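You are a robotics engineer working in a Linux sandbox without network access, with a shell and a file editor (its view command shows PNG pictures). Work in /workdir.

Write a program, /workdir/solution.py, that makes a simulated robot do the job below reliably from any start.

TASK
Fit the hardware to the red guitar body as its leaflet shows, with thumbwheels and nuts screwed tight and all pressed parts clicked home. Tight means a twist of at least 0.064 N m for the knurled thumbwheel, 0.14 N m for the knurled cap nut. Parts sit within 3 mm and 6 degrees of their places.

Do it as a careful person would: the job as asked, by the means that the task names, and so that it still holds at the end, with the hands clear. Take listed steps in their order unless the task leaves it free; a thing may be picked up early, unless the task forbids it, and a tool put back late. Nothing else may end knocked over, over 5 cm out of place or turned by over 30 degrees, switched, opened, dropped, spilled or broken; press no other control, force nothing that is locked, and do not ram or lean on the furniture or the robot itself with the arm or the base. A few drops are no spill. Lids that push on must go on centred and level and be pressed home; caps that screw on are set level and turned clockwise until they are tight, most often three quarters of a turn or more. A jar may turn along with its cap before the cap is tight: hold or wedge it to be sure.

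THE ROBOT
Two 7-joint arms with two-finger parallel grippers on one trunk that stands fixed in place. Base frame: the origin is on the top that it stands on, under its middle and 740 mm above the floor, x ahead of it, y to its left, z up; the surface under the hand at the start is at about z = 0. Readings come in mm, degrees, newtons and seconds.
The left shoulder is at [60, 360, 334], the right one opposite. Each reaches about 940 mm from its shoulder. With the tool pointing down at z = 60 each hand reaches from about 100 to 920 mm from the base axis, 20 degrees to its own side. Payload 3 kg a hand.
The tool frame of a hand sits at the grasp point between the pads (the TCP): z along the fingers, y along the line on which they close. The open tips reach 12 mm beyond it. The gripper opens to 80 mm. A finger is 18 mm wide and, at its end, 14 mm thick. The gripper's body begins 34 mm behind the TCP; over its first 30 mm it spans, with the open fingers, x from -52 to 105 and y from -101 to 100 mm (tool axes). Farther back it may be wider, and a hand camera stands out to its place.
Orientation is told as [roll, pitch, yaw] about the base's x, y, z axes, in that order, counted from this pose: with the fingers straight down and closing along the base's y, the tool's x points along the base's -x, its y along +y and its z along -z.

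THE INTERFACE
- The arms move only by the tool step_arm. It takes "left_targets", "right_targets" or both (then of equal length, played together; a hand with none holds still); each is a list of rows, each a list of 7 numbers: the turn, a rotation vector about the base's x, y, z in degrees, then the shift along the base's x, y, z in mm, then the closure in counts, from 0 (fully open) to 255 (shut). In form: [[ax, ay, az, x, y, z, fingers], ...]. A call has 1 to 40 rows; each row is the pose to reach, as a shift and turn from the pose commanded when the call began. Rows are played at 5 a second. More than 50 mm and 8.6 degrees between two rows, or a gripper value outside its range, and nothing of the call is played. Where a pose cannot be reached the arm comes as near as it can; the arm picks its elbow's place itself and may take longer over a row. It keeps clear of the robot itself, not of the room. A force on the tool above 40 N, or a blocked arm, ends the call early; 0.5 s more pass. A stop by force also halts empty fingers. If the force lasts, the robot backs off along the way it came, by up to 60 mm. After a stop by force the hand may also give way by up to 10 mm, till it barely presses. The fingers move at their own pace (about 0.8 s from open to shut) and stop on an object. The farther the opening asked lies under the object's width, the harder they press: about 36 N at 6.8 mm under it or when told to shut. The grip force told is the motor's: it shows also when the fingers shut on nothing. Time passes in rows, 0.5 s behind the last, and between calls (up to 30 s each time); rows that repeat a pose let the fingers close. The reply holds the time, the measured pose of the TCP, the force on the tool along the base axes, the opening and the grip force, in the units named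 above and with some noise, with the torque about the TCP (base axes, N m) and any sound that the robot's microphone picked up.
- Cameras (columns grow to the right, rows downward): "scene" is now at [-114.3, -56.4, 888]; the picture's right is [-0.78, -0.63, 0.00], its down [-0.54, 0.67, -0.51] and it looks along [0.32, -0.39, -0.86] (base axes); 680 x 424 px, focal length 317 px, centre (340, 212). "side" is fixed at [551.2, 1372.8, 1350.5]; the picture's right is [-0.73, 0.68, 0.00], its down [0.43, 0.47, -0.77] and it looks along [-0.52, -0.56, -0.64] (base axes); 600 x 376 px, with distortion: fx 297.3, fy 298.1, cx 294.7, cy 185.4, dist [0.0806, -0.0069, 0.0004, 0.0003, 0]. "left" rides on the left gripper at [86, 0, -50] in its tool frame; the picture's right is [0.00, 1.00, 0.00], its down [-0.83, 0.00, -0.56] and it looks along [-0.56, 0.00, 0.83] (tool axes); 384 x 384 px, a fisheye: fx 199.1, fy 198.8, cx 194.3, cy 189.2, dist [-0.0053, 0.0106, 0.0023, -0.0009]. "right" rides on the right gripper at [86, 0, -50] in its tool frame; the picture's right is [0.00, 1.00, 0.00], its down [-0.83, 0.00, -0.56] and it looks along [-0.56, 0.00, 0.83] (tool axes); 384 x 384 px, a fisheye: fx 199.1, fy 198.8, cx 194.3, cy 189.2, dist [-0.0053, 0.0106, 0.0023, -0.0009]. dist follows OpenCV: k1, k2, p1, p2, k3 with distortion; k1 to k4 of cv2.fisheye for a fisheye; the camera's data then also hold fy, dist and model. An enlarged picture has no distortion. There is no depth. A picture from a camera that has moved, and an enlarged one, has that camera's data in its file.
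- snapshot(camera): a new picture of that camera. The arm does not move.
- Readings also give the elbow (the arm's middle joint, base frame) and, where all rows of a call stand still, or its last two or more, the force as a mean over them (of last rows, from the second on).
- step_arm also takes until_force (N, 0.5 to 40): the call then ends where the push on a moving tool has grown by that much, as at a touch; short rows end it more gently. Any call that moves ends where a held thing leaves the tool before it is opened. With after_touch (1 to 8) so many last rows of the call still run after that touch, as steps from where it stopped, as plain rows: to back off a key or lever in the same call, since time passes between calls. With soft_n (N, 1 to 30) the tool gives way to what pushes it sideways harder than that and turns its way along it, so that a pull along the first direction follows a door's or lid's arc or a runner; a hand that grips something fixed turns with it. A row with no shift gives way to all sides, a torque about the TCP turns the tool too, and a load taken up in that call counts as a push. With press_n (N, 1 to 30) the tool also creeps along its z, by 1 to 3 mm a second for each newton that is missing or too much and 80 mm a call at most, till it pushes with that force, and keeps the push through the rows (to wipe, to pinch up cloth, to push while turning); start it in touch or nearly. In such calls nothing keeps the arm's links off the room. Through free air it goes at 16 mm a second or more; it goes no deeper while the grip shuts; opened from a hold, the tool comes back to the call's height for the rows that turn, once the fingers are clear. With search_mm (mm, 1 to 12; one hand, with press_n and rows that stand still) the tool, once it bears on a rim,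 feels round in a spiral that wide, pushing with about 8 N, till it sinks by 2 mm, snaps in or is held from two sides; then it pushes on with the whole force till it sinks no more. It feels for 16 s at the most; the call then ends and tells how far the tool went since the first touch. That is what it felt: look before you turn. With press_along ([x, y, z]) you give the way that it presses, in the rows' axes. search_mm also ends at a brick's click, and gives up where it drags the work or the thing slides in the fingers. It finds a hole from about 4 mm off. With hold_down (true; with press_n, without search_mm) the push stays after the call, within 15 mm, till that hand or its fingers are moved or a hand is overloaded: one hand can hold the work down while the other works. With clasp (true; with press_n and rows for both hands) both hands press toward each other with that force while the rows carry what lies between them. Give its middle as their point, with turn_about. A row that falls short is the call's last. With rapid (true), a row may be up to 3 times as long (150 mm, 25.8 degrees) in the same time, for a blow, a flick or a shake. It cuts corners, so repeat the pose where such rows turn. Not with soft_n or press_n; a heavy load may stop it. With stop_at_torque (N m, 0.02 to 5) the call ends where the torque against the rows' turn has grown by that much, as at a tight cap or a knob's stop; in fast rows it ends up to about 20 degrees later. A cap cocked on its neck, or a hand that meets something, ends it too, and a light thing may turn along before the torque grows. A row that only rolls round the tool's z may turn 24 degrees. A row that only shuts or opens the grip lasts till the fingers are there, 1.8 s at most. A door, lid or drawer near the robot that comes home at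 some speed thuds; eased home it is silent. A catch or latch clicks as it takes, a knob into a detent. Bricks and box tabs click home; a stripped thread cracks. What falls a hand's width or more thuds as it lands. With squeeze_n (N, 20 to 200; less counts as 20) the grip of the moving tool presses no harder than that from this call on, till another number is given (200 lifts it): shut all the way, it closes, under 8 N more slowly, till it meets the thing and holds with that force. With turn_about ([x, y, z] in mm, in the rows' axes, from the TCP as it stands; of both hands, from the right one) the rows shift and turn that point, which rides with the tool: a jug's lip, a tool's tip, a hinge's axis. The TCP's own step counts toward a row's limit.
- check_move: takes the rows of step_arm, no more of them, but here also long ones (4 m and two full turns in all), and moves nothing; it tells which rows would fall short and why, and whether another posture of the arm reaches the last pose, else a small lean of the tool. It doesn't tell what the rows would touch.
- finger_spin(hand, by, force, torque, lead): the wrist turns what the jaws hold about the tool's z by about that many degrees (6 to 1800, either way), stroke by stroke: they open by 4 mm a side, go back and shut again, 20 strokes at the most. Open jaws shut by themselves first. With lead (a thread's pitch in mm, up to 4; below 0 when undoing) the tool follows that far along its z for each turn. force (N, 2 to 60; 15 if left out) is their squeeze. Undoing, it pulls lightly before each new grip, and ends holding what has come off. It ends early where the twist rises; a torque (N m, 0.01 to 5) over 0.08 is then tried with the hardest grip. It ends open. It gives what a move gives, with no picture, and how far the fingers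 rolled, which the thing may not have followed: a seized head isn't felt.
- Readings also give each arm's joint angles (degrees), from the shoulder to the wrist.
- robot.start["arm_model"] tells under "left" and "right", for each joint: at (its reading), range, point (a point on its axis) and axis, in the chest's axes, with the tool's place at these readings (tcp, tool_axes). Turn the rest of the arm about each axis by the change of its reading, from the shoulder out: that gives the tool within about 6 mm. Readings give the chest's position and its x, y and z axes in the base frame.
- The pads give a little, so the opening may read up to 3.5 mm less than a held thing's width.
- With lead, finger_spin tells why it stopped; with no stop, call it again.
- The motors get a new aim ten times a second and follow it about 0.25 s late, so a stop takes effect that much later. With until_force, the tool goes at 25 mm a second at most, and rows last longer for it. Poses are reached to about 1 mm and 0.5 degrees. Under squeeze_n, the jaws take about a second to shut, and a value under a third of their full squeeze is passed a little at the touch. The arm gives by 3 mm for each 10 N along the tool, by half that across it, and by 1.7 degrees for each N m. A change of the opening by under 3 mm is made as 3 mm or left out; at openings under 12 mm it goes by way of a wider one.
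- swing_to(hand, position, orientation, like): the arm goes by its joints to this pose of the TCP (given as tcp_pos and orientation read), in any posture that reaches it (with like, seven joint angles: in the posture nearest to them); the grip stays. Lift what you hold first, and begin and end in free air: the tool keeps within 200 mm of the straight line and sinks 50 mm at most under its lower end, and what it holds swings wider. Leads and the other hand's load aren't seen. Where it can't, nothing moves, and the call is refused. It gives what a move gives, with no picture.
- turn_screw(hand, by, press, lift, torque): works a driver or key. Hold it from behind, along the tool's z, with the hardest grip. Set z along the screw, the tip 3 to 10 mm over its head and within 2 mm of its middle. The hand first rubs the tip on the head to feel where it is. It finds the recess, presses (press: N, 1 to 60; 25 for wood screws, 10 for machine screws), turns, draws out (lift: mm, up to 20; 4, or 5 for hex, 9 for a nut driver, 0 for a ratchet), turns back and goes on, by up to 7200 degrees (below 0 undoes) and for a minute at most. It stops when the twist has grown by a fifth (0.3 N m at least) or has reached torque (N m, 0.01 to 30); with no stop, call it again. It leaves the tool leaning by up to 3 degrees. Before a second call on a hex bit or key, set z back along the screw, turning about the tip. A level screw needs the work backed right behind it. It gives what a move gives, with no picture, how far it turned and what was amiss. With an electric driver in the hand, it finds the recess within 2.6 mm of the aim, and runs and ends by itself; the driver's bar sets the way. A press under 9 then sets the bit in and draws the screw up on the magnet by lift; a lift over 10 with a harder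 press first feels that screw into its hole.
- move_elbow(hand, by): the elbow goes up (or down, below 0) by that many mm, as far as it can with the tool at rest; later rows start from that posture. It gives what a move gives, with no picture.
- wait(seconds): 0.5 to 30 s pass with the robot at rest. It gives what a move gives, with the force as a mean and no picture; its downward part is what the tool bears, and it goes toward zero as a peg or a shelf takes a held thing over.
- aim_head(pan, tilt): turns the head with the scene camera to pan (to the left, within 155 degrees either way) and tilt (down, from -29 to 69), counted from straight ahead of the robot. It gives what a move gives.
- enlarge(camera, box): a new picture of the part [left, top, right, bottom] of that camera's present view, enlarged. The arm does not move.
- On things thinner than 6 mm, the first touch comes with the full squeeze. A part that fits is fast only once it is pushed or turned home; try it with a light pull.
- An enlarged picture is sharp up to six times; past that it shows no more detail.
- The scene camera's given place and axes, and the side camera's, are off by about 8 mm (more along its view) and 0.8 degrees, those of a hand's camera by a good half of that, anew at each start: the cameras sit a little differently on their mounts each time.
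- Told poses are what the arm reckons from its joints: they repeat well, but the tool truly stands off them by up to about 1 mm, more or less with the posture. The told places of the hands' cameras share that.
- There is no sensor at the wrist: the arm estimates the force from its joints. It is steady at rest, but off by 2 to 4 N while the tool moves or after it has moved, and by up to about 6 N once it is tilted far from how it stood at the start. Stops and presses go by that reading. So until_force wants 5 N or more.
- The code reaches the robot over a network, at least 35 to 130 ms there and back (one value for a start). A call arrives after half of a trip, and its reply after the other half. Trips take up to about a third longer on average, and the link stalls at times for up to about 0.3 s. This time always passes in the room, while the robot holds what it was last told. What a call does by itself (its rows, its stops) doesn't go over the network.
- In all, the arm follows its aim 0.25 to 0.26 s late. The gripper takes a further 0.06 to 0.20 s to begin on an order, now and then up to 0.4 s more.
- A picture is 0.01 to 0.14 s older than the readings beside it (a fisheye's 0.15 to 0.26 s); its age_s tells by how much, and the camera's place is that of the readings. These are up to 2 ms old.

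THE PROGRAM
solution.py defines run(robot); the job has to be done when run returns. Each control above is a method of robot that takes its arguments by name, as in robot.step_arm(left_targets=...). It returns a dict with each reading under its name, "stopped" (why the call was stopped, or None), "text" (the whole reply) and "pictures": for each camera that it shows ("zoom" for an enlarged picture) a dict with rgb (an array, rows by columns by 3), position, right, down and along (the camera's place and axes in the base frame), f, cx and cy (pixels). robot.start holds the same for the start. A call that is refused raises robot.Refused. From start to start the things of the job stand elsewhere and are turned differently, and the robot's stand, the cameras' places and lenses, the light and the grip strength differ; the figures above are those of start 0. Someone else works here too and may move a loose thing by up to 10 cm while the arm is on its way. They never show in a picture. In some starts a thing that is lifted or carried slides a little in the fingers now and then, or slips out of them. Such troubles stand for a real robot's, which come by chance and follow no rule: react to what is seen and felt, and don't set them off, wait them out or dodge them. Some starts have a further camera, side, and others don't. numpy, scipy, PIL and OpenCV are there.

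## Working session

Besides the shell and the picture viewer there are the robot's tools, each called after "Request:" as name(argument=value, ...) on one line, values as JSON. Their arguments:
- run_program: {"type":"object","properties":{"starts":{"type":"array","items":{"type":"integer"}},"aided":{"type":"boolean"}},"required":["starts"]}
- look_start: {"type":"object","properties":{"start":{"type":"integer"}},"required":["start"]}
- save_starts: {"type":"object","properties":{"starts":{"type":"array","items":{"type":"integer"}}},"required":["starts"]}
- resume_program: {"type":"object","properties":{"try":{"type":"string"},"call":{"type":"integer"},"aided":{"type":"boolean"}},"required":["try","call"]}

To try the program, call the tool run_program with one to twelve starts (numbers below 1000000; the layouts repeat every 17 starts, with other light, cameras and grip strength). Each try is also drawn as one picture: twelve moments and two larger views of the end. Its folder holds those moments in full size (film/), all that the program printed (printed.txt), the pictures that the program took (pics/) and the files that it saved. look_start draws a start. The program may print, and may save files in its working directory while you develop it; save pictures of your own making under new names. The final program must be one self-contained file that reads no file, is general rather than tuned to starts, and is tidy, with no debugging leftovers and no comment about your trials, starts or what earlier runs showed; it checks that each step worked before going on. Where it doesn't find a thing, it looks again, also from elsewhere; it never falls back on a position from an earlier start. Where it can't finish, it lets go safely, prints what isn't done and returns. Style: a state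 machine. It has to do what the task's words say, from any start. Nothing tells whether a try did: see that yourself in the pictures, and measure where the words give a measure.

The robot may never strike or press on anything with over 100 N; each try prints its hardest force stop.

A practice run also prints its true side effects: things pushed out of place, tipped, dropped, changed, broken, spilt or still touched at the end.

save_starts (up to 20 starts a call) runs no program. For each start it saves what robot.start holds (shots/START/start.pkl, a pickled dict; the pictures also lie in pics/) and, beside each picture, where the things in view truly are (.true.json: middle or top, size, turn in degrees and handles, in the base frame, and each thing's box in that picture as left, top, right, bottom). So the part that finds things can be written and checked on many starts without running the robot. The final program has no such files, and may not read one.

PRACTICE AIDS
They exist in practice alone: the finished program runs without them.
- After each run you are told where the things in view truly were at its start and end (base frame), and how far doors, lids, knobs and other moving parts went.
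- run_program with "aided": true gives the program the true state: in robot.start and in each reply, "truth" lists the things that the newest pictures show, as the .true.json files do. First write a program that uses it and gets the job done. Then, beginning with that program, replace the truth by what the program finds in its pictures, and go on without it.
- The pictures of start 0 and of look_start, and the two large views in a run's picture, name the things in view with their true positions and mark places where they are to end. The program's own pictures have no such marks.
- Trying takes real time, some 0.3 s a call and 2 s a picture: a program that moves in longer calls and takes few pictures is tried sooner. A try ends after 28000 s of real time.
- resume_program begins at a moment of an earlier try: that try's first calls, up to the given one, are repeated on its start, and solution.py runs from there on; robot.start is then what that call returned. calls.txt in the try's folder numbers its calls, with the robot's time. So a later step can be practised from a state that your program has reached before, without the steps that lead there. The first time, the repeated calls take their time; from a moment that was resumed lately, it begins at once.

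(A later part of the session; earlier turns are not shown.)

```bash
cd /workdir; cat src/70_job.py
```

```text
# ---------------------------------------------------------------------------------- the job

State = Enum("State", "START FIND_GUITAR SURVEY SIGHT SEEK INSPECT CHOOSE PLAN LOCATE NUDGE PICK RAKE SET_DOWN CARRY INSERT "
                      "SNAP RELEASE SCREW PRESS CHECK REVIEW RECOVER FINISH DONE")


class Job:
    """The state machine. Each state is the method of its name and returns the next state.

    The right arm fits each part from a square grasp. A part that lies too awkwardly for that is a chore:
    either arm first moves it into the open. Where the fingers do not get round it, it is raked out with the
    end of a long part, or nudged out with the fingertips.
    """

    PATIENCE = 40        # strikes that one seat may cost
    COMFORTABLE = 350    # the highest cost of a grasp with which a part is fitted

    def __init__(self, robot):
        self.room, self.seats = Room(), leaflet()
        self.arms = self.right, self.left = Arm(robot, "right", self.room), Arm(robot, "left", self.room)
        self.right.other, self.left.other = self.left, self.right
        self.arm = self.right
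        self.random = np.random.default_rng(0)
        self.chores = []             # the last one is done first
        self.overviews = []
        self.search = None           # for a lost part: the overviews that are still to be taken again, and the leads
        self.strikes = self.surveys = 0
        self.part = self.grasp = None
        self.stuck = None            # the part that is to be raked out with this one
        self.held = None             # the part's pose in the tool frame, while it is in the hand
        self.righted = False         # whether it lay tipped when it was taken
        self.misfit = False          # whether something has gone wrong since
        self.first_sight = None      # that pose as the hand's camera saw it after the grip, and how sure that was
        self.place = None            # the seat's pose as the part is turned to go in, in the guitar's frame
        self.guitar = None           # the guitar's pose as it was last seen from close above the seat
        self.inserted = False        # whether the part has been let go in its seat
        self.fast = False            # whether it has been felt to be home or tight
        self.reworks = 0             # how often it has been pressed or screwed since

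    @property
    def seat(self):
        """The first seat of the leaflet that is still empty."""
        return next((seat for seat in self.seats if not seat.done), None)

    @property
    def wanted(self):
        return Counter(seat.kind for seat in self.seats if not seat.done)

    def run(self):
        state = State.START
        while state is not State.DONE:
            try:
                following = getattr(self, state.name.lower())()
            except (Setback, ValueError, IndexError, cv2.error) as setback:    # fits fail on pictures that show too little
                print(f"{state.name}{f' ({self.part.kind.name})' if self.part else ''}: {setback}")
                self.strikes += 1
                following = State.DONE if state is State.FINISH else State.RECOVER
            state = State.FINISH if self.strikes > self.PATIENCE and following is not State.DONE else following

    # -- finding things

    def start(self):
        """Takes the left hand up and out of the way."""
        T = self.left.tool
        T[0, 3], T[2, 3] = min(T[0, 3], 400), 420
        self.left.move(T)
        self.left.park()
        self.right.rest = np.array(Arm.PARKED["right"], float)
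        return State.FIND_GUITAR

    def find_guitar(self):
        for x, y, z in ((400, -300, 380), (380, -80, 420), (340, -420, 450), (400, 150, 420)):
            if self.arm.go(pose(x, y, z, pitch=24) @ FINGERS_DOWN):
                view = self.arm.look((x - 20, y, GUITAR_TOP), 450)
                rough = spot_guitar(view)
                if rough is not None:
                    self.room.guitar, _, _ = fit_guitar([view], GUITAR_CAVITIES, rough, self.arm.error)
                    self.calibrate(self.arm, [view])
                    return State.SURVEY
        raise Setback("the guitar is not in sight")

    def survey(self):
        """Looks over the whole bench for the parts that are still to be fitted, each time from other places."""
        room, self.part, self.search = self.room, None, None
        self.take_up(self.right)
        self.arm.set_gap(80)
        shift = ((0, 0, 0), (-60, 80, 0), (45, 130, 0))[self.surveys % 3]
        overviews = [Overview(self.arm, point, 140) for point in self.viewpoints() + shift if self.arm.face(point, 380)]
        views = [copy.copy(overview.view) for overview in overviews]
        self.arm.usual_mat = np.mean([view.mat for view in views], (0, 1, 2))
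        centre, half = carry(room.guitar, np.array([-35.0, 110, 0])), (400, 565)
        sightings = find_parts(views, room, centre, half, self.wanted)
        fitted = [part for part in room.parts if part.fitted]
        known = [replace(part, score=0) for part in room.loose]
        room.parts = fitted + sift(sightings + known, self.wanted, fitted)
        missing = self.wanted - Counter(part.kind.upright for part in room.loose)
        for kind in missing if self.surveys else ():
            self.part = self.part or self.find_lost(kind, views, centre, half, {0, kind.rest, GUITAR_TOP}, 0.1)
        room.clutter = find_clutter(views, room, centre, half)
        self.chores = [part for kind in reversed(self.wanted) for part in room.loose
                       if part.kind.upright is kind and self.will_be_awkward(part)]
        for overview in overviews:
            overview.parts = [replace(part) for part in room.parts]
        self.overviews = self.overviews or overviews + [
            Overview(self.arm, point, 165) for point in carry(room.guitar, np.array([(0.0, 100, 0), (0, -75, 0)]))
            if self.arm.face(point, 380)]
        self.surveys += 1
        if self.part:
            room.parts.append(self.part)
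        return State.INSPECT if self.part else State.CHOOSE

    def sight(self):
        """Looks at the part from close above."""
        place = self.part.pose[:3, 3]
        self.arm.set_gap(80)
        if self.arm.face(place, 240):
            view = self.arm.look(place, self.part.kind.radius + 50)
            if self.find_again(self.part, [view], 45, [place[2]]):
                self.part.sighted = True
                return State.CHOOSE
        return State.SEEK

    def seek(self):
        """Takes the overviews again, from the place where the part was outward, till something new in them may be the part."""
        part = self.part
        self.take_up(self.right)
        self.arm.set_gap(80)
        self.search = self.search or (sorted(self.overviews, key=lambda overview: apart(pose(*overview.point), part.pose)
                                             - 60 * overview.over_guitar), [replace(part, score=min(part.score, 0.5))])
        untaken, leads = self.search

        def promise(lead):
            return lead.score * 0.6 ** sum(apart(lead.pose, place) < 8 for place, _ in self.room.tried[-6:-1])

        while True:
            leads[:] = [lead for lead in leads if all(apart(lead.pose, decoy.pose) > 8 for decoy in self.room.decoys)]
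            best = max(leads, key=promise, default=None)
            if best and promise(best) > max(0.12, 0.58 - 0.06 * (len(self.overviews) - len(untaken))):
                part.kind, part.pose = best.kind, best.pose
                return State.INSPECT
            if not untaken:
                break
            overview = untaken.pop(0)
            if self.arm.journey(overview.posture):
                leads += overview.leads(self.arm.look(overview.point, overview.half), part)
        self.room.parts.remove(part)
        self.strikes += 3
        return State.SURVEY

    def inspect(self):
        """Looks at the part from close above and from three sides, to tell for sure that it is there and how it lies."""
        part, views = self.part, []
        self.take_up(self.right)
        self.arm.set_gap(80)
        middle = carry(part.pose, part.kind.height / 2 * UP)
        for toward in (UP, *((part.pose @ pose(yaw=yaw, pitch=35))[:3, 2] for yaw in (90, 0, -90))):
            if self.arm.face(middle, 230, toward=unit(toward * (1, 1, 0) + abs(toward[2]) * UP)):
                views.append(self.arm.look(middle, part.kind.upright.radius + 45))
        found = study(views, self.room, part, self.random) if views else part
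        if merit(found, [other for other in self.room.parts if other is not part]) < 0.04 - 0.008 * self.strikes:
            self.room.decoys.append(replace(part))
            self.strikes += 1
            return State.SEEK
        part.kind, part.pose, part.score, part.sighted = found.kind, found.pose, found.score, True
        if self.lies_in_seat():
            self.chores = [chore for chore in self.chores if chore is not part]
            self.guitar, self.inserted, self.fast, self.reworks = self.room.guitar, True, False, 0
            return State.SCREW if self.seat.torque else State.PRESS
        if part.kind is not part.kind.upright:
            print(f"The {part.kind.name} lies tipped by {lean(part.kind.lie):.0f} degrees.")
        if part not in self.chores and (part.kind is not part.kind.upright or part.pose[2, 3] > part.kind.rest + 1):
            self.chores.append(part)
        return State.CHOOSE

    # -- choosing what to do

    def choose(self):
        """Takes on the next chore, or else the part for the next seat that is easiest to get."""
        self.chores = [part for part in self.chores if part.tries <= 10]
        self.part, self.stuck = self.chores[-1] if self.chores else None, None
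        self.search, self.room.decoys = None, []
        if self.part:
            return State.PLAN if self.part.sighted else State.SIGHT
        if not self.seat:
            return State.FINISH
        options = [(Approach(self.arms, self.room, part, self.random).to_fit(), part)
                   for part in self.room.loose if part.kind.upright is self.seat.kind]
        if not options:
            print(f"The {self.seat.kind.name} has not been found.")
            self.part = Part(self.seat.kind, self.room.guitar)
            self.room.parts.append(self.part)
            self.strikes += 5
            return State.SEEK
        self.grasp, self.part = min(options, key=lambda option: (option[0].cost, option[1].tries))
        if self.grasp.cost < self.COMFORTABLE + 20 * self.strikes:
            return State.LOCATE
        self.part.tries = min(self.part.tries, 5)
        self.chores.append(self.part)
        self.strikes += 3
        return State.CHOOSE

    def plan(self):
        """Finds a way to move an awkward part. The longer that fails, the farther round it its neighbours have to go first."""
        part = self.part
        part.tries += 1
        approach = Approach(self.arms, self.room, part, self.random)
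        self.grasp = approach.to_topple()
        if self.grasp.cost < 400:
            return State.LOCATE
        self.grasp = min(self.grasp, approach.to_move(), key=lambda grasp: grasp.cost - 300 * (grasp.arc is None))
        if self.grasp.cost < (450 if part.kind is part.kind.upright or part.tries > 4 else 650):
            return State.LOCATE
        gaps = {other: other.kind.body.distance(carry(inverse(other.pose) @ part.pose, part.kind.skin(4))).min()
                for other in self.room.loose if other.tries < (1 if other in self.chores else 8) and not other.on_its_stand}
        if min(gaps.values(), default=np.inf) < min(25 + 12 * part.tries, 80):
            self.put_first(min(gaps, key=gaps.get))
            return State.CHOOSE
        rakes = [other for other in self.room.loose if other.kind in RAKES and other not in self.chores and other.tries < 6]
        nudge = approach.to_nudge(self.grasp)
        if rakes:
            grasp, rake = min(((Approach(self.arms, self.room, rake, self.random).to_wield(), rake) for rake in rakes),
                              key=lambda option: option[0].cost + 200 * (option[1].kind is BRIDGE))
            if approach.to_rake(rake.kind, inverse((grasp if grasp.grip else end_grasps(rake.kind)[0]).tool)).cost < nudge.cost:
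                self.grasp, self.part, self.stuck = grasp, rake, part
                self.put_first(rake)
                part.tries -= grasp.cost > self.COMFORTABLE
                return State.CHOOSE if grasp.cost > self.COMFORTABLE else State.LOCATE
        self.grasp = nudge
        part.tries += np.isinf(nudge.cost)
        return State.CHOOSE if np.isinf(nudge.cost) else State.LOCATE

    def locate(self):
        """Goes above the part and finds exactly where it lies."""
        arm, part = self.grasp.arm, self.part
        self.room.tried.append((part.pose, part.pose @ self.grasp.tool))
        self.take_up(arm)
        arm.travel(self.grasp.posture)
        arm.set_gap(self.grasp.gap)
        arm.way = way_out(self.room, part.pose @ self.grasp.tool)
        views = self.look_closer([])
        arm.glide(backed(self.room, part.pose @ self.grasp.tool, 35))
        self.look_closer(views)
        part.sighted = False
        return State.PICK if self.grasp.push is None else State.NUDGE

    # -- moving parts

    def nudge(self):
        """Pushes or drags the part out of its corner with the fingertips, or rolls it over."""
        self.stroke(self.part, self.grasp, 3 * self.grasp.drag)
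        may_tip = self.grasp.arc is not None or (self.grasp.drag and not self.part.kind.upright.symmetry)
        return State.INSPECT if may_tip else State.SIGHT

    def pick(self):
        arm, part, grasp = self.arm, self.part, self.grasp
        short = self.reach_down(part.pose @ grasp.tool)
        if short > 2 and not (self.chores and bite(grasp.grip, inverse(part.pose @ grasp.grip.frame) @ arm.tool) > 2.5):
            raise Setback("the hand did not get down to it")
        arm.set_gap(0)
        if not self.is_holding():
            raise Setback(f"the fingers shut to {arm.read('finger_gap')} mm")
        self.held, self.misfit = gripped(part, grasp.grip, arm.tool), False
        aside = Approach(self.arms, self.room, part, self.random).elbow_room(arm.tool, grasp.grip.width)
        self.righted = part.kind is not part.kind.upright
        if self.righted:
            self.turn_up()
        self.first_sight = self.see_held(self.held)
        if aside.any():
            arm.move(pose(*aside) @ arm.tool, pace=3, until_force=12)
        arm.load = carry(self.held, part.kind.skin(8))
        arm.rise()
        return State.RAKE if self.stuck else State.SET_DOWN if self.chores else State.CARRY

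    def rake(self):
        """Pushes the stuck part toward the open with the far end of the held one, till the fingers can get at it."""
        arm, part = self.arm, self.stuck
        for number in range(9):
            place = part.pose[:3, 3]
            if not (arm.face(place, 250, pitch=0) and self.follow_slide()
< truncated lines 282-446 >
...w(self):
        """Renews the overviews of the guitar that show the part that has just been fitted."""
        place, self.part = self.part.pose, None
        for number, overview in enumerate(self.overviews):
            if overview.over_guitar and apart(pose(*overview.point), place) < 150 and self.arm.journey(overview.posture):
                self.overviews[number] = Overview(self.arm, overview.point, overview.half)
        return State.CHOOSE

    # -- getting out of trouble

    def recover(self):
        """Gets the hand clear after a setback, and goes on from what it then holds."""
        arm, part = self.arm, self.part
        if not self.right.calibrated:
            return State.START
        if self.held is not None and self.is_holding():
            self.misfit = True
            arm.rise()
            return State.CARRY if self.strikes % 3 and not self.chores else State.SET_DOWN
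        if self.held is not None and apart(arm.tool, part.pose) > part.kind.radius + 30:
            part.pose, part.score = pose(*arm.tool[:2, 3]), 0
        self.let_go(max(self.grasp.gap if self.grasp else 0, arm.read("finger_gap")))
        arm.rise()
        if self.inserted:
            self.come_above(self.guitar @ self.place @ pose(z=part.kind.height), 30, 35)
            return State.CHECK
        if not self.surveys or self.strikes % 6 == 0:
            return State.SURVEY
        return State.SEEK if part else State.CHOOSE

    def finish(self):
        """Sets down what the hand still holds, takes the hand away and tells how things stand."""
        arm = self.arm
        undone = [seat.kind.name for seat in self.seats if not seat.done]
        print("Not done: " + ", ".join(undone) if undone else "All the hardware is fitted.")
        if self.held is not None:
            arm.move(raised(arm.tool, 10 - arm.tool[2, 3]), pace=3, until_force=8)
            self.let_go(self.grasp.gap)
        arm.rise()
        arm.park()
        return State.DONE

    # -- what the states share

    def put_first(self, part):
        """Makes moving the part the next chore."""
        self.chores = [chore for chore in self.chores if chore is not part] + [part]

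    def take_up(self, arm):
        """Goes on with this arm, with the other one out of its way."""
        if arm is not self.arm:
            self.arm.park()
            self.arm = arm
        if not arm.calibrated:
            self.calibrate(arm, [])

    def calibrate(self, arm, views):
        """Finds the error of a hand's camera on the guitar; the first arm also fixes the guitar's pose."""
        guitar, known = self.room.guitar, arm.other.calibrated
        for x, y, z, yaw, pitch in ((0, 0, 220, 0, 10), (0, 30, 140, -80, 0), (0, -60, 140, 80, 0), (0, 0, 200, 150, 10),
                                    (0, 0, 200, -150, 10), (0, 60, 110, 0, 0), (-20, -60, 110, 0, 0)):
            if arm.go(guitar @ pose(x, y, z, yaw=yaw, pitch=pitch) @ FINGERS_DOWN):
                views.append(arm.look(carry(guitar, np.array([-10.0, y, 0])), 0.8 * z))
        for yaw, distance in ((0, 200), (90, 300), (180, 220), (-90, 260), (45, 180), (-45, 340), (135, 240)):
            if len(views) < 5 and arm.face(carry(guitar, np.array([-30.0, 70, 0])), distance, [yaw]):
                views.append(arm.look(carry(guitar, np.array([-20.0, 40, 0])), 150))
        filled = [seat.pose[:3, 3] for seat in self.seats if seat.done]
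        cavities = [cavity for cavity in GUITAR_CAVITIES if all(cavity.distance(point) > 0 for point in filled)]
        if len(views) < 2 or not cavities:
            raise Setback(f"the {arm.side} camera does not see enough of the guitar")
        guitar, error, share = fit_guitar(views, cavities, guitar, arm.error, known)
        if share < 0.5:
            raise Setback(f"the {arm.side} camera does not make out the guitar's cavities")
        self.room.guitar, arm.error, arm.calibrated = guitar, error, True

    def viewpoints(self):
        """Points of the bench round the guitar, row by row in a zigzag."""
        columns = (290, 150, -10, -175, -330)
        points = np.array([(x, y, -GUITAR_TOP) for row, y in enumerate((-370, -220, -60, 100, 265, 440))
                           for x in columns[::1 if row % 2 else -1] if abs(x) > 100 or abs(y) > 150])
        points = carry(self.room.guitar, points)
        from_feet = np.linalg.norm(points[:, None, :2] - self.room.arm_feet, axis=2).min(1)
        return points[(self.room.distance(points + 100 * UP) > -15) & (from_feet > 100)]

    def find_again(self, part, views, half, floors):
        """Renews a part's pose from views of the square round it; False if they do not show it."""
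        kind = part.kind.upright
        sightings = find_parts(views, self.room, part.pose[:2, 3], half, {part.kind: self.wanted[kind]}, floors)
        for sighting in sift(sightings, {kind: 1}, [other for other in self.room.parts if other is not part]):
            part.pose = sighting.pose
            return True
        return False

    def find_lost(self, kind, views, centre, half, floors, leniency):
        """The best sighting of a part of a kind, in any of its forms, that is none of the known parts; or None."""
        known = [other for other in self.room.parts if other is not self.part] + self.room.decoys
        sightings = find_parts(views, self.room, centre, half, dict.fromkeys(kind.forms, 1), floors, max(leniency, 0))
        best = max(sightings, key=lambda sighting: merit(sighting, known), default=None)
        return best if best and merit(best, known) > -leniency else None

    def lies_in_seat(self):
        """Whether the part has come to lie in the seat that is next; if so, that becomes its place."""
        seat, part = self.seat, self.part
        if part.kind.upright is seat.kind and lean(part.kind.lie) < 8 and self.strikes % 5 < 4:
            for place in seat.pose @ offsets(yaw=seat.kind.turns(360)):
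                off = inverse(self.room.guitar @ place) @ part.pose
                if np.hypot(*off[:2, 3]) < 2 and off[2, 3] < seat.catch + 2 and (abs(heading(off)) < 3 or not seat.kind.symmetry):
                    self.place, part.kind, part.pose = place, seat.kind, self.room.guitar @ place
                    return True
        return False

    def turn_up(self):
        """Counts the tipped part in the hand as being in the form in which it is to be set down: as upright as it can be."""
        part, former = self.part, self.part.kind
        _, pitch = righting(former, self.grasp.grip, self.held)
        if pitch is not None:
            tool = pose(pitch=pitch) @ FINGERS_DOWN
            part.kind, level = form_of(former.upright, tool @ self.held @ former.lie)
            change = inverse(tool @ self.held) @ level
            part.pose, self.held, self.grasp.tool = part.pose @ change, self.held @ change, inverse(change) @ self.grasp.tool

    def look_closer(self, views):
        """Refines the part's pose with one more view, unless the part is hidden; returns the views that count."""
        part, kind = self.part, self.part.kind
        view = self.arm.look(carry(part.pose, kind.body.top * UP), kind.radius + 16)
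        view = view if part.pose[2, 3] > OFF_THE_BENCH else view.without(self.room.guitar_outline)
        if view.shows(carry(part.pose, kind.probes)).mean() < 0.6:
            return views
        T = part.pose if views else best_pose([view], kind.shape, part.pose @ surroundings(bool(kind.symmetry)))
        T = fit_shape(views + [view], kind.shape, T, T, (2, 2, 0.7 * len(views), 0, 0, 3 * bool(kind.symmetry)))
        if agreement(view, kind.shape, T) > max(0.4, least_score(kind) - 0.12) - 0.1 * len(views):
            part.pose = raised(T, part.pose[2, 3] - T[2, 3])
            return views + [view]
        if not part.sighted or (views and agreement(view, kind.shape, T) < 0.12):
            raise Setback("it is not where it was")
        return views

    def will_be_awkward(self, part):
        """Whether a part stands on another one, or will have no square grasp when its turn comes."""
        earlier = list(itertools.takewhile(lambda seat: seat.kind is not part.kind, self.seats))
        then = copy.copy(self.room)
        then.parts = ([Part(seat.kind, then.guitar @ seat.pose) for seat in earlier]
                      + [other for other in then.loose if all(other.kind is not seat.kind for seat in earlier)])
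        return (part.pose[2, 3] > part.kind.rest + 1 or part.kind is not part.kind.upright
                or Approach(self.arms, then, part, self.random).to_fit().cost > self.COMFORTABLE)

    def reach_down(self, tool):
        """Lowers the hand to a pose; returns by how much it falls short."""
        arm = self.arm
        arm.ease(backed(self.room, tool, 30), within=0.35)
        arm.move(tool, pace=10, until_force=10)
        arm.settle()
        return np.linalg.norm(arm.tool[:3, 3] - tool[:3, 3])

    def stroke(self, part, nudge, above):
        """Makes a nudge, beginning a little above its pose."""
        arm, way = self.arm, pose(*part.pose[:3, :3] @ nudge.push)
        arm.way = way_out(self.room, part.pose @ nudge.tool)
        if self.reach_down(raised(part.pose @ nudge.tool, above)) > 2:
            raise Setback("the hand did not get down to it")
        start = arm.tool
        if nudge.drag:
            arm.move(raised(start, -5), pace=1.5, until_force=7)
            arm.play(arm.rows(arm.tool, 3) * 2 + arm.rows(way @ arm.tool, 3), press_n=5, press_along=[0, 0, -1])
        elif nudge.arc is not None:
            arm.play([[0, 0, 0, *shift, arm.closure] for shift in (nudge.arc @ part.pose[:3, :3].T).tolist()], until_force=12)
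        else:
            arm.move(way @ start, pace=5, until_force=12)
            arm.move(pose(*-2 * unit(way[:3, 3])) @ arm.tool)
        part.pose = pose(*(arm.tool - start)[:2, 3]) @ part.pose
        arm.way = way_out(self.room, arm.tool)
        arm.rise()

    def come_above(self, spot, step, height, pitches=(0,)):
        """Takes the fingertips to a height above a spot; returns the tool's pose with them at the spot.

        The hand is turned by the best multiple of `step`, and leans by the best of the `pitches`.
        """
        self.arm.rise()
        tools = np.array([spot @ pose(yaw=yaw, pitch=pitch) @ pose(x=-9 * np.sign(pitch), z=12) @ FINGERS_DOWN
                          for pitch in pitches for yaw in range(0, 360, step)])
        posture, best = self.best_at_seat(tools, self.arm.read("finger_gap"))
        if posture is None:
            raise Setback("the arm does not reach its seat")
        self.arm.travel(posture)
        self.arm.ease(raised(tools[best], height))
        return tools[best]

    def best_at_seat(self, tools, gap):
        """Which of a stack of tool poses has the most room and suits the arm: the posture above it, and its index."""
        costs = crowding(Relief(self.room, tools[0, :3, 3], self.part).clearance(raised(tools, 1), gap))
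        options = [(cost + 3 * lean(tool @ FINGERS_DOWN), pose(2.5 * self.room.trespass(tool)) @ tool, k)
                   for k, (cost, tool) in enumerate(zip(costs, tools))]
        return cheapest(self.arm, options, rolling=self.seat.torque > 0)[1:]

    def is_holding(self):
        width = self.grasp.grip.width
        return max(0.15, width - 5.5) < self.arm.read("finger_gap") < width + 2.5

    def see_held(self, held, least=-np.inf):
        """The part's pose in the hand as the camera sees it, and how sure that is. Below `least` it looks farther."""
        kind = self.part.kind
        view = self.arm.look(carry(self.arm.tool @ held, kind.height / 2 * UP), kind.radius + 6)
        pads = pose(*carry(view.tool, 6 * UP), yaw=heading(view.tool @ pose(yaw=90)) - 90)
        shifts = dict(x=np.arange(-3, 3.1), z=np.arange(-7, 1.1))
        for slides in (offsets(x=[0]), offsets(**shifts), offsets(**shifts, pitch=range(-45, 46, 3))):
            T = best_pose([view], kind.shape, pads @ slides @ inverse(pads) @ view.tool @ held)
            T = fit_shape([view], kind.shape, T, pads, (0.5, 0.3, 1.5, 0.5, 4, bool(kind.symmetry)), (2, 1.2, 0.7, 0.4))
            if agreement(view, kind.shape, T) > least:
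                break
        return inverse(view.tool) @ T, agreement(view, kind.shape, T)

    def follow_slide(self):
        """Takes account of how the part has slid in the fingers; False if the camera cannot tell."""
        if not self.is_holding():
            raise Setback("it has slipped out of the fingers")
        former, former_sure = self.first_sight
        sight, sure = self.see_held(former, 0.7 * former_sure)
        if sure < max(0.25, 0.5 * former_sure):
            return False
        slide = sight @ inverse(former)
        if np.linalg.norm(sight[:3, 3] - former[:3, 3]) > 0.8 or lean(slide) > 1.5:
            self.held, self.first_sight = slide @ self.held, (sight, sure)
        if lean(slide) > 8:
            raise Setback(f"it has turned by {lean(slide):.0f} degrees in the fingers")
        return True

    def see_guitar(self):
        """Finds the guitar anew round the seat, as this posture's camera sees it."""
        guitar = self.room.guitar
        view = self.arm.look((guitar @ self.place)[:3, 3], 75)
        fitted = [(part.kind.shape, inverse(guitar) @ part.pose) for part in self.room.parts
                  if part.fitted or (part is self.part and self.inserted)]
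        in_hand = [] if self.held is None else [(self.part.kind.shape, inverse(guitar) @ view.tool @ self.held)]
        scene = Assembly([(Shape(GUITAR_FIXTURES.blocks[:-4], GUITAR_CAVITIES), np.eye(4)), *fitted], in_hand)
        self.guitar = fit_shape([view], scene, guitar, guitar @ self.place, (1, 1, 0.7, 0.1, 0.1, 0.2))

    def seated_tool(self):
        """The tool's pose with the part seated. Too close to the arm's foot, it leans away by a degree for each mm."""
        seated = self.guitar @ self.place
        tool, pivot = seated @ inverse(self.held), pose(*(seated @ pose(*(self.seat.press or (0, 0))[:2]))[:3, 3])
        return pivot @ pose(pitch=self.room.trespass(tool)) @ inverse(pivot) @ tool

    def height(self):
        """How high the held part is above its seat."""
        return self.arm.tool[2, 3] - self.seated_tool()[2, 3]

    def let_go(self, gap):
        self.arm.relax()
        self.arm.set_gap(gap)
        self.held, self.arm.load = None, np.zeros((0, 3))


def gripped(part, grip, tool):
    """A part's pose in the tool frame once the fingers have centred it and turned it along their pads."""
    held = inverse(tool) @ part.pose
    _, across, _, middle = (held @ grip.frame)[:3].T
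    if not part.kind.symmetry:
        return pose(y=-middle[1]) @ held
    skew = np.cross(across, (0, np.sign(across[1]), 0))
    return twist((0, 0, 0, *np.degrees(np.arcsin(np.linalg.norm(skew))) * unit(skew))) @ pose(y=-middle @ across / across[1]) @ held


def run(robot):
    Job(robot).run()
```

```bash
cd /workdir; cat dev/lint.py; cat dev/harness.py; cat dev/sl.sh dev/dl.sh; python3 -c "import pyflakes" ; python3 -c "import pylint"; python3 --version
```

```text
import symtable,builtins,sys,re
src=open('/workdir/dev/sol.py').read(); top=symtable.symtable(src,'sol','exec'); G={s.get_name() for s in top.get_symbols() if s.is_assigned() or s.is_imported() or s.is_namespace()}
def walk(t):
    for s in t.get_symbols():
        n=s.get_name()
        if s.is_global() and n not in G and not hasattr(builtins,n): print('undefined',t.get_name(),n)
        if t.get_type()=='function' and s.is_local() and not s.is_referenced() and n not in('_','self') and not n.startswith('.') and not any(n in c.get_frees() for c in t.get_children() if c.get_type()=='function'): print('unused local',t.get_name(),n)
    for c in t.get_children(): walk(c)
walk(top)
for n in G|set(re.findall(r'def (\w+)',src)):
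    if len(re.findall(r'\b%s\b'%n,src,re.I))<2: print('unused',n)
for n in set(re.findall(r'(?:self|arm)\.(\w+)',src)):
    if not re.search(r'def %s\b|\.%s\b[^=\n(]*=|^\s+%s\b.*[=:]|, %s ='%(n,n,n,n),src,re.M): print('attr?',n)
for i,l in enumerate(src.split('\n')):
    if len(l)>130: print('long',i+1,len(l))
# runs the job with logging
import sys,traceback,time,os,re,pickle
sys.path.insert(0,'/workdir/dev')
os.environ.setdefault('OMP_NUM_THREADS','1')
import sol
from sol import *
from tap import Tap
from pfit import draw
cv2.setNumThreads(1)
np.set_printoptions(suppress=True,linewidth=200,precision=2)
N=int(re.search(r'start(\d+)',os.getcwd()).group(1)) if 'start' in os.getcwd() else -1
def vec(T): return np.r_[T[:3,3],Rotation.from_matrix(T[:3,:3]).as_rotvec(degrees=True)]
class Stop(Exception): pass
def main(robot,stop_at=None,keep=False,prepare=None,seats=99,limit=9000,skips=0,drops=None,only=None,then=False,zone=((-230,120),(-330,330))):
    so=sys.stdout; sys.stdout=open('log.txt','w',buffering=1); t0=time.time(); tap=Tap(robot,keep); job=Job(tap); cur=['']; skipped=[]
    fit0=sol.fit_shape
    def fit(views,shape,start,frame,spread,*a):
        T=fit0(views,shape,start,frame,spread,*a)
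        if cur[0] not in('SURVEY','SEEK','SIGHT','INSPECT'):
            who=sys._getframe(1).f_code.co_name; v=views[-1]
            print('      #%d %s d'%(tap.n,who),vec(inverse(frame)@T@inverse(start)@frame),'%.2f'%agreement(v,shape,T))
            cv2.imwrite('o%04d_%s.jpg'%(tap.n,who),draw(v,shape,T))
        return T
    sol.fit_shape=fit
    look0=sol.Arm.look
    def look(self,*a):
        v=look0(self,*a); v.n=tap.n; return v
    sol.Arm.look=look
    leads0=sol.Overview.leads
    def leads(self,view,lost):
        out=list(leads0(self,view,lost)); print('     leads #%d/%d'%(self.view.n,view.n),' '.join('%s%.2f'%(l.pose[:3,3].round(),l.score) for l in out))
        pickle.dump(dict(a=self.view.n,b=view.n,point=self.point,half=self.half,parts=self.parts),open('l%04d.pkl'%view.n,'wb'))
        return out
    sol.Overview.leads=leads
    stroke0=job.stroke
    def stroke(part,g,above):
        if job.stuck: print('  [%d %.0fs cpu%.0f] STROKE %s%s c%d tilt%d'%(tap.n,tap.last['clock'],time.process_time(),part.pose[:2,3].round(),(part.pose[:3,:3]@g.push)[:2].round(),g.cost,180-lean(g.tool)))
        stroke0(part,g,above)
    job.stroke=stroke
    test=dict(part=None,due=False); rng=np.random.default_rng(N)
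    def truth(kind):
        key=kind.name.split()[-1] if 'pickup' not in kind.name.split()[-1] else kind.name
        t=tap.truth or []; t=t['things'] if isinstance(t,dict) else t
        return ' '.join('%s y%s t%s'%([round(v) for v in x['centre']],x['yaw'],x['tilt']) for x in t if key in x['name'] and (key!='switch' or 'cap' not in x['name']) and (kind.name!='switch cap' or 'nut' not in x['name']))
    def drop():
        arm=job.arm; test['due']=False
        for _ in range(200):
            p=carry(job.room.guitar,np.array([rng.uniform(*zone[0]),rng.uniform(*zone[1]),0]))
            on=job.room.is_free(ground_grid(p[:2],2,2,0),50).all()
            if job.room.from_feet(p)<60 or job.room.distance(p+60*UP)<40: continue
            T=pose(p[0],p[1],0,yaw=rng.uniform(0,360),pitch=rng.choice([-1,1])*rng.uniform(10,55))@FINGERS_DOWN
            T[2,3]=arm.hover(T)+2
            q,c=arm.plan(T)
            if c<150 and arm.journey(q): break
        print('DROP %s at %s guitar=%s tilt%d'%(job.part.kind.name,arm.tool[:3,3].round(),on,180-lean(arm.tool)))
        job.chores=[]; arm.set_gap(80); arm.call('wait',seconds=1.0); tap.f.write('   text: %s\n'%arm.reply['text'][-100:].replace('\n',' / '))
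        raise Setback('it has slipped out of the fingers')
    def next_test():
        while drops:
            kind=drops.pop(0)
            opts=[(Approach(job.arms,job.room,p,job.random).to_fit().cost,k,p) for k,p in enumerate(job.room.loose) if p.kind is kind]
            if opts and min(opts)[0]<350:
                p=min(opts)[2]; p.tries=0; job.chores=[p]; job.strikes=0; test.update(part=p,due=True); print('TEST',kind.name); return
            print('TEST skipped',kind.name)
        if not then: raise Stop
        test['over']=True; print('TEST over')
    for st in State:
        if st.name=='DONE': continue
        def wrap(st=st,f=getattr(job,st.name.lower())):
            cur[0]=tap.tag=st.name
            if drops is not None and not test.get('over') and st.name=='FINISH': print('GIVEN UP'); job.chores=[]; job.strikes=0; job.arm.rise(); return State.CHOOSE
            if drops is not None and not test.get('over') and st.name=='CHOOSE' and not [c for c in job.chores if c.tries<=10] and sum(s.done for s in job.seats)>=(0 if then else seats):
                if tap.last['clock']>limit-120: raise Stop
                next_test()
            if st.name=='SET_DOWN' and test['due'] and job.part is test['part']: drop()
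            if st.name==stop_at or st.name=='CHOOSE' and (drops is None and sum(s.done for s in job.seats)>=seats or tap.last['clock']>limit): raise Stop
            if st.name=='FINISH' and job.seat and len(skipped)<skips:
                print('SKIPPING',job.seat.kind.name,[c.kind.name for c in job.chores]); skipped.append(job.seat.kind.name)
                job.strikes=0; job.inserted=False
                if job.held is not None: job.chores=[job.part]; job.stuck=None; job.seat.done=True; return State.SET_DOWN
                job.seat.done=True; job.chores=[]; job.arm.rise(); return State.CHOOSE
            tap.f.write('== %s\n'%st.name); x=''
            if st.name=='LOCATE': g=job.grasp; x='%s at %s %s c%d %s tilt%d q%s'%(job.part.kind.name,job.part.pose[:3,3].round(),g.arm.side,g.cost,'wield' if job.stuck else 'square' if not job.chores else 'relay' if g.push is None else '%s%s'%('drag' if g.drag else 'push',(job.part.pose[:3,:3]@g.push).round()),180-lean(g.tool),g.posture.round())
            if st.name in('SIGHT','SEEK','PLAN','INSPECT'): x='%s %s lie%.0f'%(job.part.kind.name,job.part.pose[:3,3].round(1),lean(job.part.kind.lie))
            if st.name in('SNAP','SCREW','RELEASE') and job.held is not None: x='h%.1f snapped=%s'%(job.height(),job.arm.snapped)
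            print('  [%d %.0fs cpu%.0f] %s %s'%(tap.n,tap.last['clock'],time.process_time(),st.name,x))
            if st.name in('CHOOSE','SURVEY','SEEK','SIGHT','INSPECT'):
                try: pickle.dump(dict(room=job.room,seats=job.seats,errors=[a.error for a in job.arms],cal=[a.calibrated for a in job.arms],side=job.arm.side,surveys=job.surveys,chores=job.chores,part=job.part,strikes=job.strikes,state=st.name),open('s%04d.pkl'%tap.n,'wb'))
                except Exception as e: print('no pickle',e)
            try: r=f()
            except (ValueError,IndexError,cv2.error): print('  OOPS',traceback.format_exc()[-600:].replace('\n',' / ')); raise
            if st.name=='SURVEY': print('   stock:',' '.join('%s(%d,%d,%d)%.2f%s'%(p.kind.name.split()[-1][:5],*p.pose[:3,3].round(),p.score,'*'*(p in job.chores)) for p in job.room.loose))
            if st.name in('SEEK','SIGHT') and r.name=='CHOOSE': print('   stock: found',job.part.pose[:3,3].round(1),'%.0f'%heading(job.part.pose))
            if st.name=='SURVEY' and only and job.surveys==1: job.chores=[c for c in job.chores if only(c)]
            if st.name=='INSPECT': p=job.part; print('INSPECTED %s %s yaw%.0f lie%.0f -> %s | %s'%(p.kind.name,carry(p.pose,p.kind.height/2*UP).round(),heading(p.pose),lean(p.kind.lie),r.name,truth(p.kind)))
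            return r
        setattr(job,st.name.lower(),wrap)
    try:
        if prepare: prepare(job)
        job.run()
    except Stop: pass
    except Exception: traceback.print_exc(file=sys.stdout)
    if keep: tap.save(G=job.room.guitar,error=job.arms[0].error)
    sys.stdout=so
    if skipped: print('skipped',skipped)
    print('done %d/20, setbacks %d, %.0f s, real %.0f, cpu %.0f'%(sum(s.done for s in job.seats),open('log.txt').read().count('] RECOVER'),tap.last['clock'],time.time()-t0,time.process_time()))
#!/bin/bash
# short log: one line per seat; smooth seats are squeezed
python3 - "$@" <<'P'
import sys,re
def out(line):
    if '<<' in line or 'SEEK' in line or 'NUDGE' in line or '@' in re.sub(r'(SIGHT|SET_DOWN|PRESS)@\d+','',line): print(line[:900])
    elif ' OK' in line: print('  ok',line.split()[0],re.sub(r' \[.*','',line.split(' ',1)[1])[-14:],line[line.index(' OK')+3:],end=';')
    else: print('  rel',re.sub(r'(SIGHT|SET_DOWN)@\d+ ?','',line),end=';')
for d in sys.argv[1:]:
    print('\n=====',d); line=''
    for l in open('/workdir/runs/%s/log.txt'%d):
        l=l.rstrip()
        m=re.match(r'  \[(\d+) (\d+)s cpu\d+\] (\w+) ?(.*)',l)
        if m:
            n,t,s,x=m.groups()
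            if s=='CHOOSE': 
                if ' ' in line and not re.search(r'SIGHT@\d+$',line): out(line); line=''
                line=line or '%s/%ss'%(n,t)
            elif s=='LOCATE': line+=' '+re.sub(r' +',' ',re.sub(r' q\[.*','',x).replace(' at ',' ').replace('. ',' ').replace('.]',']')).replace('[ ','[')
            elif s=='STROKE': line+=' @%s'%n+re.sub(r' +',' ',x.replace('. ',' ').replace('.]',']')).replace('[ ','[')
            elif s in('SNAP','SCREW','RELEASE'): line+=' %s:%s'%(s[:3],x.replace(' snapped=False','').replace(' snapped=True','!'))
            elif s in('SIGHT','SEEK','INSPECT','SURVEY','RECOVER','SET_DOWN','NUDGE','PRESS','FINISH'): line+=' %s@%s'%(s,n)
        elif l.startswith('      #') or l.startswith('   stock'): pass
        elif l.startswith('Step'): line+=' OK'+l[l.index('fitted')+6:] if 'fitted' in l else l
        else: line+=' <<%s>>'%re.sub(r'; the commanded.*|stopped (in row \d+ )?\(\w+ hand\): ','',l)[:160]
    print(line)
P
#!/bin/bash
# log of drop tests
python3 - "$@" <<'P'
import sys,re
for d in sys.argv[1:]:
    print('\n=====',d,end='')
    for l in open('/workdir/runs/%s/log.txt'%d):
        l=re.sub(r' +',' ',l.rstrip().replace('. ',' ').replace('.]',']')).replace('[ ','[')
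        m=re.match(r' \[(\d+) (\d+)s cpu\d+\] (\w+) ?(.*)',l)
        if m:
            n,t,s,x=m.groups()
            if s=='LOCATE': print(' L@%s %s'%(n,re.sub(r' q\[.*','',x).replace(' at ','').replace(' right','').replace(' relay','').split()[-0 if 0 else 0][:0]+re.sub(r' q\[.*','',x).replace(' at ','').replace(' right','').replace(' relay','').replace('pickup','pu').replace('control ','').replace('toggle ','').replace('output ','')),end='')
            elif s=='STROKE': print(' stroke@%s%s'%(n,x),end='')
            elif s in('SEEK','SURVEY','NUDGE','PRESS','FINISH','INSPECT','RAKE'): print(' %s@%s'%(s[:4],n),end='')
            elif s=='SET_DOWN': print(' SD@%s'%n,end='')
        elif l.startswith('Traceback'): print('\n  CRASH'); break
        elif l.startswith(' leads'): print(re.sub(r' leads #\d+',' ',l),end='')
        elif l.startswith(' #') or l.startswith(' stock') or 'lies tipped' in l or 'SET_DOWN' in l and 'slipped' in l and last=='DROP': pass
        elif l.startswith('INSPECTED'):
            m=re.match(r'INSPECTED .*?(\[.*?\]) yaw(\S+) lie(\S+) -> (\w+) \|(.*)',l); p=[float(v) for v in m[1][1:-1].split()]
            ts=re.findall(r'\[(-?\d+), (-?\d+), (-?\d+)\] y(\S+) t(\d+)',m[5]); ts.sort(key=lambda t:(int(t[0])-p[0])**2+(int(t[1])-p[1])**2)
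            print('\n      => %s y%s lie%s %s| %s '%(m[1],m[2],m[3],'' if m[4]=='CHOOSE' else m[4],'[%s %s %s] y%s t%s'%ts[0] if ts else '?'),end='')
        elif l.startswith('TEST'): print('\n'+l,end='')
        else: print(' <<%s>>'%re.sub(r'; the commanded.*|stopped (in row \d+ )?\(\w+ hand\): | guitar=False| tilt\d+$','',l)[:110],end='')
        last=l[:4]
P
Python 3.13.15Traceback (most recent call last):
  File "<string>", line 1, in <module>
    import pyflakes
ModuleNotFoundError: No module named 'pyflakes'
Traceback (most recent call last):
  File "<string>", line 1, in <module>
    import pylint
ModuleNotFoundError: No module named 'pylint'
```

```bash
cd /workdir; sed -n 272,452p src/70_job.py; diff src_v7/70_job.py src/70_job.py | head -150; ls -d src_v*
```

```text
        arm.load = carry(self.held, part.kind.skin(8))
        arm.rise()
        return State.RAKE if self.stuck else State.SET_DOWN if self.chores else State.CARRY

    def rake(self):
        """Pushes the stuck part toward the open with the far end of the held one, till the fingers can get at it."""
        arm, part = self.arm, self.stuck
        for number in range(9):
            place = part.pose[:3, 3]
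            if not (arm.face(place, 250, pitch=0) and self.follow_slide()
                    and self.find_again(part, [arm.look(place, part.kind.radius + 50)], 45, [place[2]])):
                break
            approach = Approach(self.arms, self.room, part, self.random)
            if approach.is_within_grasp():
                break
            stroke = approach.to_rake(self.part.kind, self.held)
            if stroke.cost > (900 if number else 1e4):
                break
            self.room.tried.append((part.pose, part.pose @ stroke.tool))
            arm.travel(stroke.posture)
            self.stroke(part, stroke, 1.5)
        if not number:
            self.room.tried += [(part.pose, arm.tool)] * 3
        part.sighted = False
        return State.SET_DOWN

    def set_down(self):
        """Puts the part in a roomy place, from where it can be taken squarely."""
        arm, part, grip = self.arm, self.part, self.part.kind.upright.grips[0]
        gap = np.clip(self.grasp.grip.width + (20 if self.righted else 7), 14, 80)
        uses = [[make_grasp(grip, turn, 0, max(grip.tips, 1)) for turn in (0, 180)]]
        if part.kind in RAKES and len(self.chores) > 1:
            uses.append(end_grasps(part.kind)[2:4])
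        for self.held, uses in ((self.held, uses), (self.held, uses[:1]), (inverse(self.grasp.tool), uses[:1])):
            posture, spot = choose_spot(arm, self.right.carrying(), self.room, part, self.held, gap, uses, self.random)
            if spot is not None:
                break
        else:
            posture, spot = self.grasp.posture, part.pose
        arm.travel(posture)
        self.follow_slide()
        tool = spot @ inverse(self.held)
        arm.glide(raised(tool, 35))
        if not arm.move(raised(tool, 6), pace=5, until_force=8):
            arm.move(raised(tool, -1.5), pace=1.5, until_force=8)
        if arm.tool[2, 3] > tool[2, 3] + 5 and not self.misfit:
            self.room.clutter.append(carry(spot, at_height(part.kind.rim[0], 30)))
            raise Setback("something lies where it was to go")
        self.let_go(gap)
        part.pose = spot
        self.chores = [chore for chore in self.chores if chore is not part]
        arm.rise()
        return State.INSPECT if self.righted or self.misfit else State.CHOOSE

    def carry(self):
        """Brings the part above its seat, turned so that the hand has the most room there."""
        arm, seat = self.arm, self.seat
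        places = seat.pose @ offsets(yaw=seat.kind.turns(15))
        tools = self.room.guitar @ raised(places, seat.catch) @ inverse(self.held)
        posture, best = self.best_at_seat(tools, self.grasp.grip.width + 4)
        if posture is None or lean(tools[0] @ FINGERS_DOWN) > 8:
            self.chores.append(self.part)
            self.strikes += 3
            raise Setback("it cannot be fitted as it lies in the fingers")
        arm.travel(posture)
        self.place = places[best]
        self.guitar = self.room.guitar
        return State.INSERT

    # -- fitting parts

    def insert(self):
        """Lines the part up by eye and lowers it till it rests."""
        arm, seat = self.arm, self.seat
        arm.ease(raised(self.seated_tool(), seat.entry + 12), within=0.6)
        if not self.follow_slide():
            raise Setback("it has shifted in the fingers")
        self.see_guitar()
        seated = self.seated_tool()
        arm.ease(raised(seated, seat.entry + 3), pace=10)
        arm.snapped = False
        tips = FINGERTIP + (0, self.grasp.grip.width / 2, 0)
        lowest = GUITAR_TOP + 0.7 - carry(seated, np.r_[tips, tips * (1, -1, 1)])[:, 2].min()
        arm.move(raised(seated, max(-3, lowest)), pace=1.5, until_force=9)
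        highest = max(seat.catch, lowest) + min(2.5, (seat.entry - seat.catch) / 2)
        if self.height() > highest and self.is_holding() and not arm.snapped:
            arm.press(8, rows=5, search_mm=4)
        if not arm.snapped and (self.height() > highest or not self.is_holding()):
            raise Setback(f"it sticks {self.height():.1f} mm above its seat")
        return State.SNAP if seat.press and seat.kind is not RING and lowest < 0 else State.RELEASE

    def snap(self):
        """Pushes the held part home."""
        for force in (12, 20, 27):
            if not self.arm.snapped:
                self.arm.press(force)
        return State.RELEASE

    def release(self):
        seat = self.seat
        self.let_go(max(12.5, self.grasp.grip.width + (8 if seat.torque else 4)))
        self.part.pose, self.inserted, self.reworks = self.room.guitar @ self.place, True, 0
        self.fast = self.arm.snapped if seat.press else not seat.torque
        return State.CHECK if self.fast else State.SCREW if seat.torque else State.PRESS

    def screw(self):
        """Spins the wheel or nut down its thread till it is tight. One that has bound too high is first undone a turn."""
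        arm, seat, grip = self.arm, self.seat, seat.kind.grips[0]
        axis = pose(*(self.guitar @ seat.pose)[:3, 3] + (grip.tips + 13.5) * UP)
        self.reworks += 1
        if arm.tool[2, 3] > axis[2, 3] + 20:
            arm.set_gap(grip.width + 8)
            self.come_above(axis, 30, 10)
        for way in [-1] * 4 * self.fast + [1] * 36:
            wind_up = np.clip(arm.joints[6] - Arm.WOUND_UP - Arm.STROKE * (way < 0), -170, 170)
            arm.ease(axis @ pose(yaw=heading(arm.tool @ FINGERS_DOWN) + wind_up) @ FINGERS_DOWN, pace=8, within=0.7)
            stopped = arm.call("finger_spin", hand=arm.side, by=way * Arm.STROKE, force=30, lead=0.8 * way,
                               torque=seat.torque * (1 if way > 0 else 2))
            if arm.read("finger_gap") < grip.width + 6:
                arm.set_gap(grip.width + 8)
            self.fast = way > 0 and "twist" in (stopped or "")
            if self.fast:
                break
        return State.CHECK

    def press(self):
        """Feels for the part from above with the fingertips, and presses it home."""
        arm, seat = self.arm, self.seat
        x, y, yaw, gap = seat.press or (0, 0, 0, 0)
        self.reworks += 1
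        arm.rise()
        arm.set_gap(gap)
        spot = self.guitar @ self.place @ pose(x, y, seat.kind.height, yaw=yaw)
        tool = self.come_above(spot, 180 if gap else 30, 9, (25, -25) if self.reworks == 2 and seat.press else (0, 12, -12))
        touched = arm.move(raised(tool, -4), pace=1.5, until_force=9)
        for force in (14, 22, 30) if seat.press and touched else ():
            if not arm.snapped:
                arm.press(force, press_along=[0, 0, -1])
        arm.relax()
        low_enough = bool(touched) and arm.tool[2, 3] < tool[2, 3] + 2
        self.fast = arm.snapped or (low_enough and (not seat.press or self.reworks > 1))
        return State.CHECK

    def check(self):
        """Looks whether the part sits in its place. Where eye and touch disagree, it is worked on again."""
        arm, seat, part, kind = self.arm, self.seat, self.part, self.seat.kind
        arm.rise(35)
        arm.set_gap(70)
        self.see_guitar()
        seated = self.guitar @ self.place
        view = arm.look(carry(seated, kind.height / 2 * UP), kind.radius + 14)
        shape = Assembly([(kind.shape, self.place)], [])
        T = best_pose([view], shape, self.guitar @ offsets(z=np.arange(-4, 8.1, 0.5)))
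        T = fit_shape([view], shape, T, seated, (0.3, 0.3, 3, 1, 1, bool(kind.symmetry)))
        high, sure = (inverse(seated) @ T @ self.place)[2, 3], agreement(view, shape, T)
        astray = best_pose([view], kind.shape, raised(seated, seat.catch / 2) @ surroundings(bool(kind.symmetry)))
        arm.rise()
        if apart(astray, seated) > 4 and agreement(view, kind.shape, astray) > sure + 0.15:
            print(f"The {kind.name} lies beside its place.")
            part.pose, self.fast, self.reworks = astray, False, 3
        looks_home = sure > 0.4 and high < (0.7 * seat.catch if seat.torque else 3.5)
        if self.fast and (looks_home or self.reworks > 1):
            print(f"Step {seat.step}: the {kind.name} is fitted ({high:+.1f} mm, {sure:.2f}).")
            seat.done = part.fitted = True
            self.inserted, self.strikes = False, 0
            return State.REVIEW if self.seat else State.FINISH
        print(f"The {kind.name} is not home yet ({high:+.1f} mm, {sure:.2f}).")
        self.strikes += 1
        if self.reworks < 3:
            return State.SCREW if seat.torque else State.PRESS
        self.inserted = False
        self.chores.append(part)
        return State.CHOOSE

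    def review(self):
        """Renews the overviews of the guitar that show the part that has just been fitted."""
        place, self.part = self.part.pose, None
        for number, overview in enumerate(self.overviews):
            if overview.over_guitar and apart(pose(*overview.point), place) < 150 and self.arm.journey(overview.posture):
                self.overviews[number] = Overview(self.arm, overview.point, overview.half)
        return State.CHOOSE
91a92
>         self.arm.usual_mat = np.mean([view.mat for view in views], (0, 1, 2))
161c162
<         if merit(found, [other for other in self.room.parts if other is not part]) < -0.02 - 0.008 * self.strikes:
---
>         if merit(found, [other for other in self.room.parts if other is not part]) < 0.04 - 0.008 * self.strikes:
204c205
<         """Finds a way to move an awkward part. If there is none, its nearest neighbour has to go first."""
---
>         """Finds a way to move an awkward part. The longer that fails, the farther round it its neighbours have to go first."""
212c213,220
<         rakes = [other for other in self.room.loose if other.kind in RAKES and other not in self.chores and other.tries < 4]
---
>         if self.grasp.cost < (450 if part.kind is part.kind.upright or part.tries > 4 else 650):
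>             return State.LOCATE
>         gaps = {other: other.kind.body.distance(carry(inverse(other.pose) @ part.pose, part.kind.skin(4))).min()
>                 for other in self.room.loose if other.tries < (1 if other in self.chores else 8) and not other.on_its_stand}
>         if min(gaps.values(), default=np.inf) < min(25 + 12 * part.tries, 80):
>             self.put_first(min(gaps, key=gaps.get))
>             return State.CHOOSE
>         rakes = [other for other in self.room.loose if other.kind in RAKES and other not in self.chores and other.tries < 6]
214c222
<         if self.grasp.cost > 450 and rakes:
---
>         if rakes:
219c227
<                 self.chores.append(rake)
---
>                 self.put_first(rake)
223,231c231,232
<         if np.isfinite(self.grasp.cost):
<             return State.LOCATE
<         gaps = {other: other.kind.body.distance(carry(inverse(other.pose) @ part.pose, part.kind.probes)).min()
<                 for other in self.room.loose if not other.tries and other not in self.chores}
<         if min(gaps.values(), default=np.inf) < 80:
<             self.chores.append(min(gaps, key=gaps.get))
<         else:
<             part.tries += 3
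<         return State.CHOOSE
---
>         part.tries += np.isinf(nudge.cost)
>         return State.CHOOSE if np.isinf(nudge.cost) else State.LOCATE
488a490,493
>     def put_first(self, part):
>         """Makes moving the part the next chore."""
>         self.chores = [chore for chore in self.chores if chore is not part] + [part]
> 
638c643
<         return max(1.2, width - 5.5) < self.arm.read("finger_gap") < width + 2.5
---
>         return max(0.15, width - 5.5) < self.arm.read("finger_gap") < width + 2.5
src_v1
src_v2
src_v3
src_v4
src_v5
src_v6
src_v7
```

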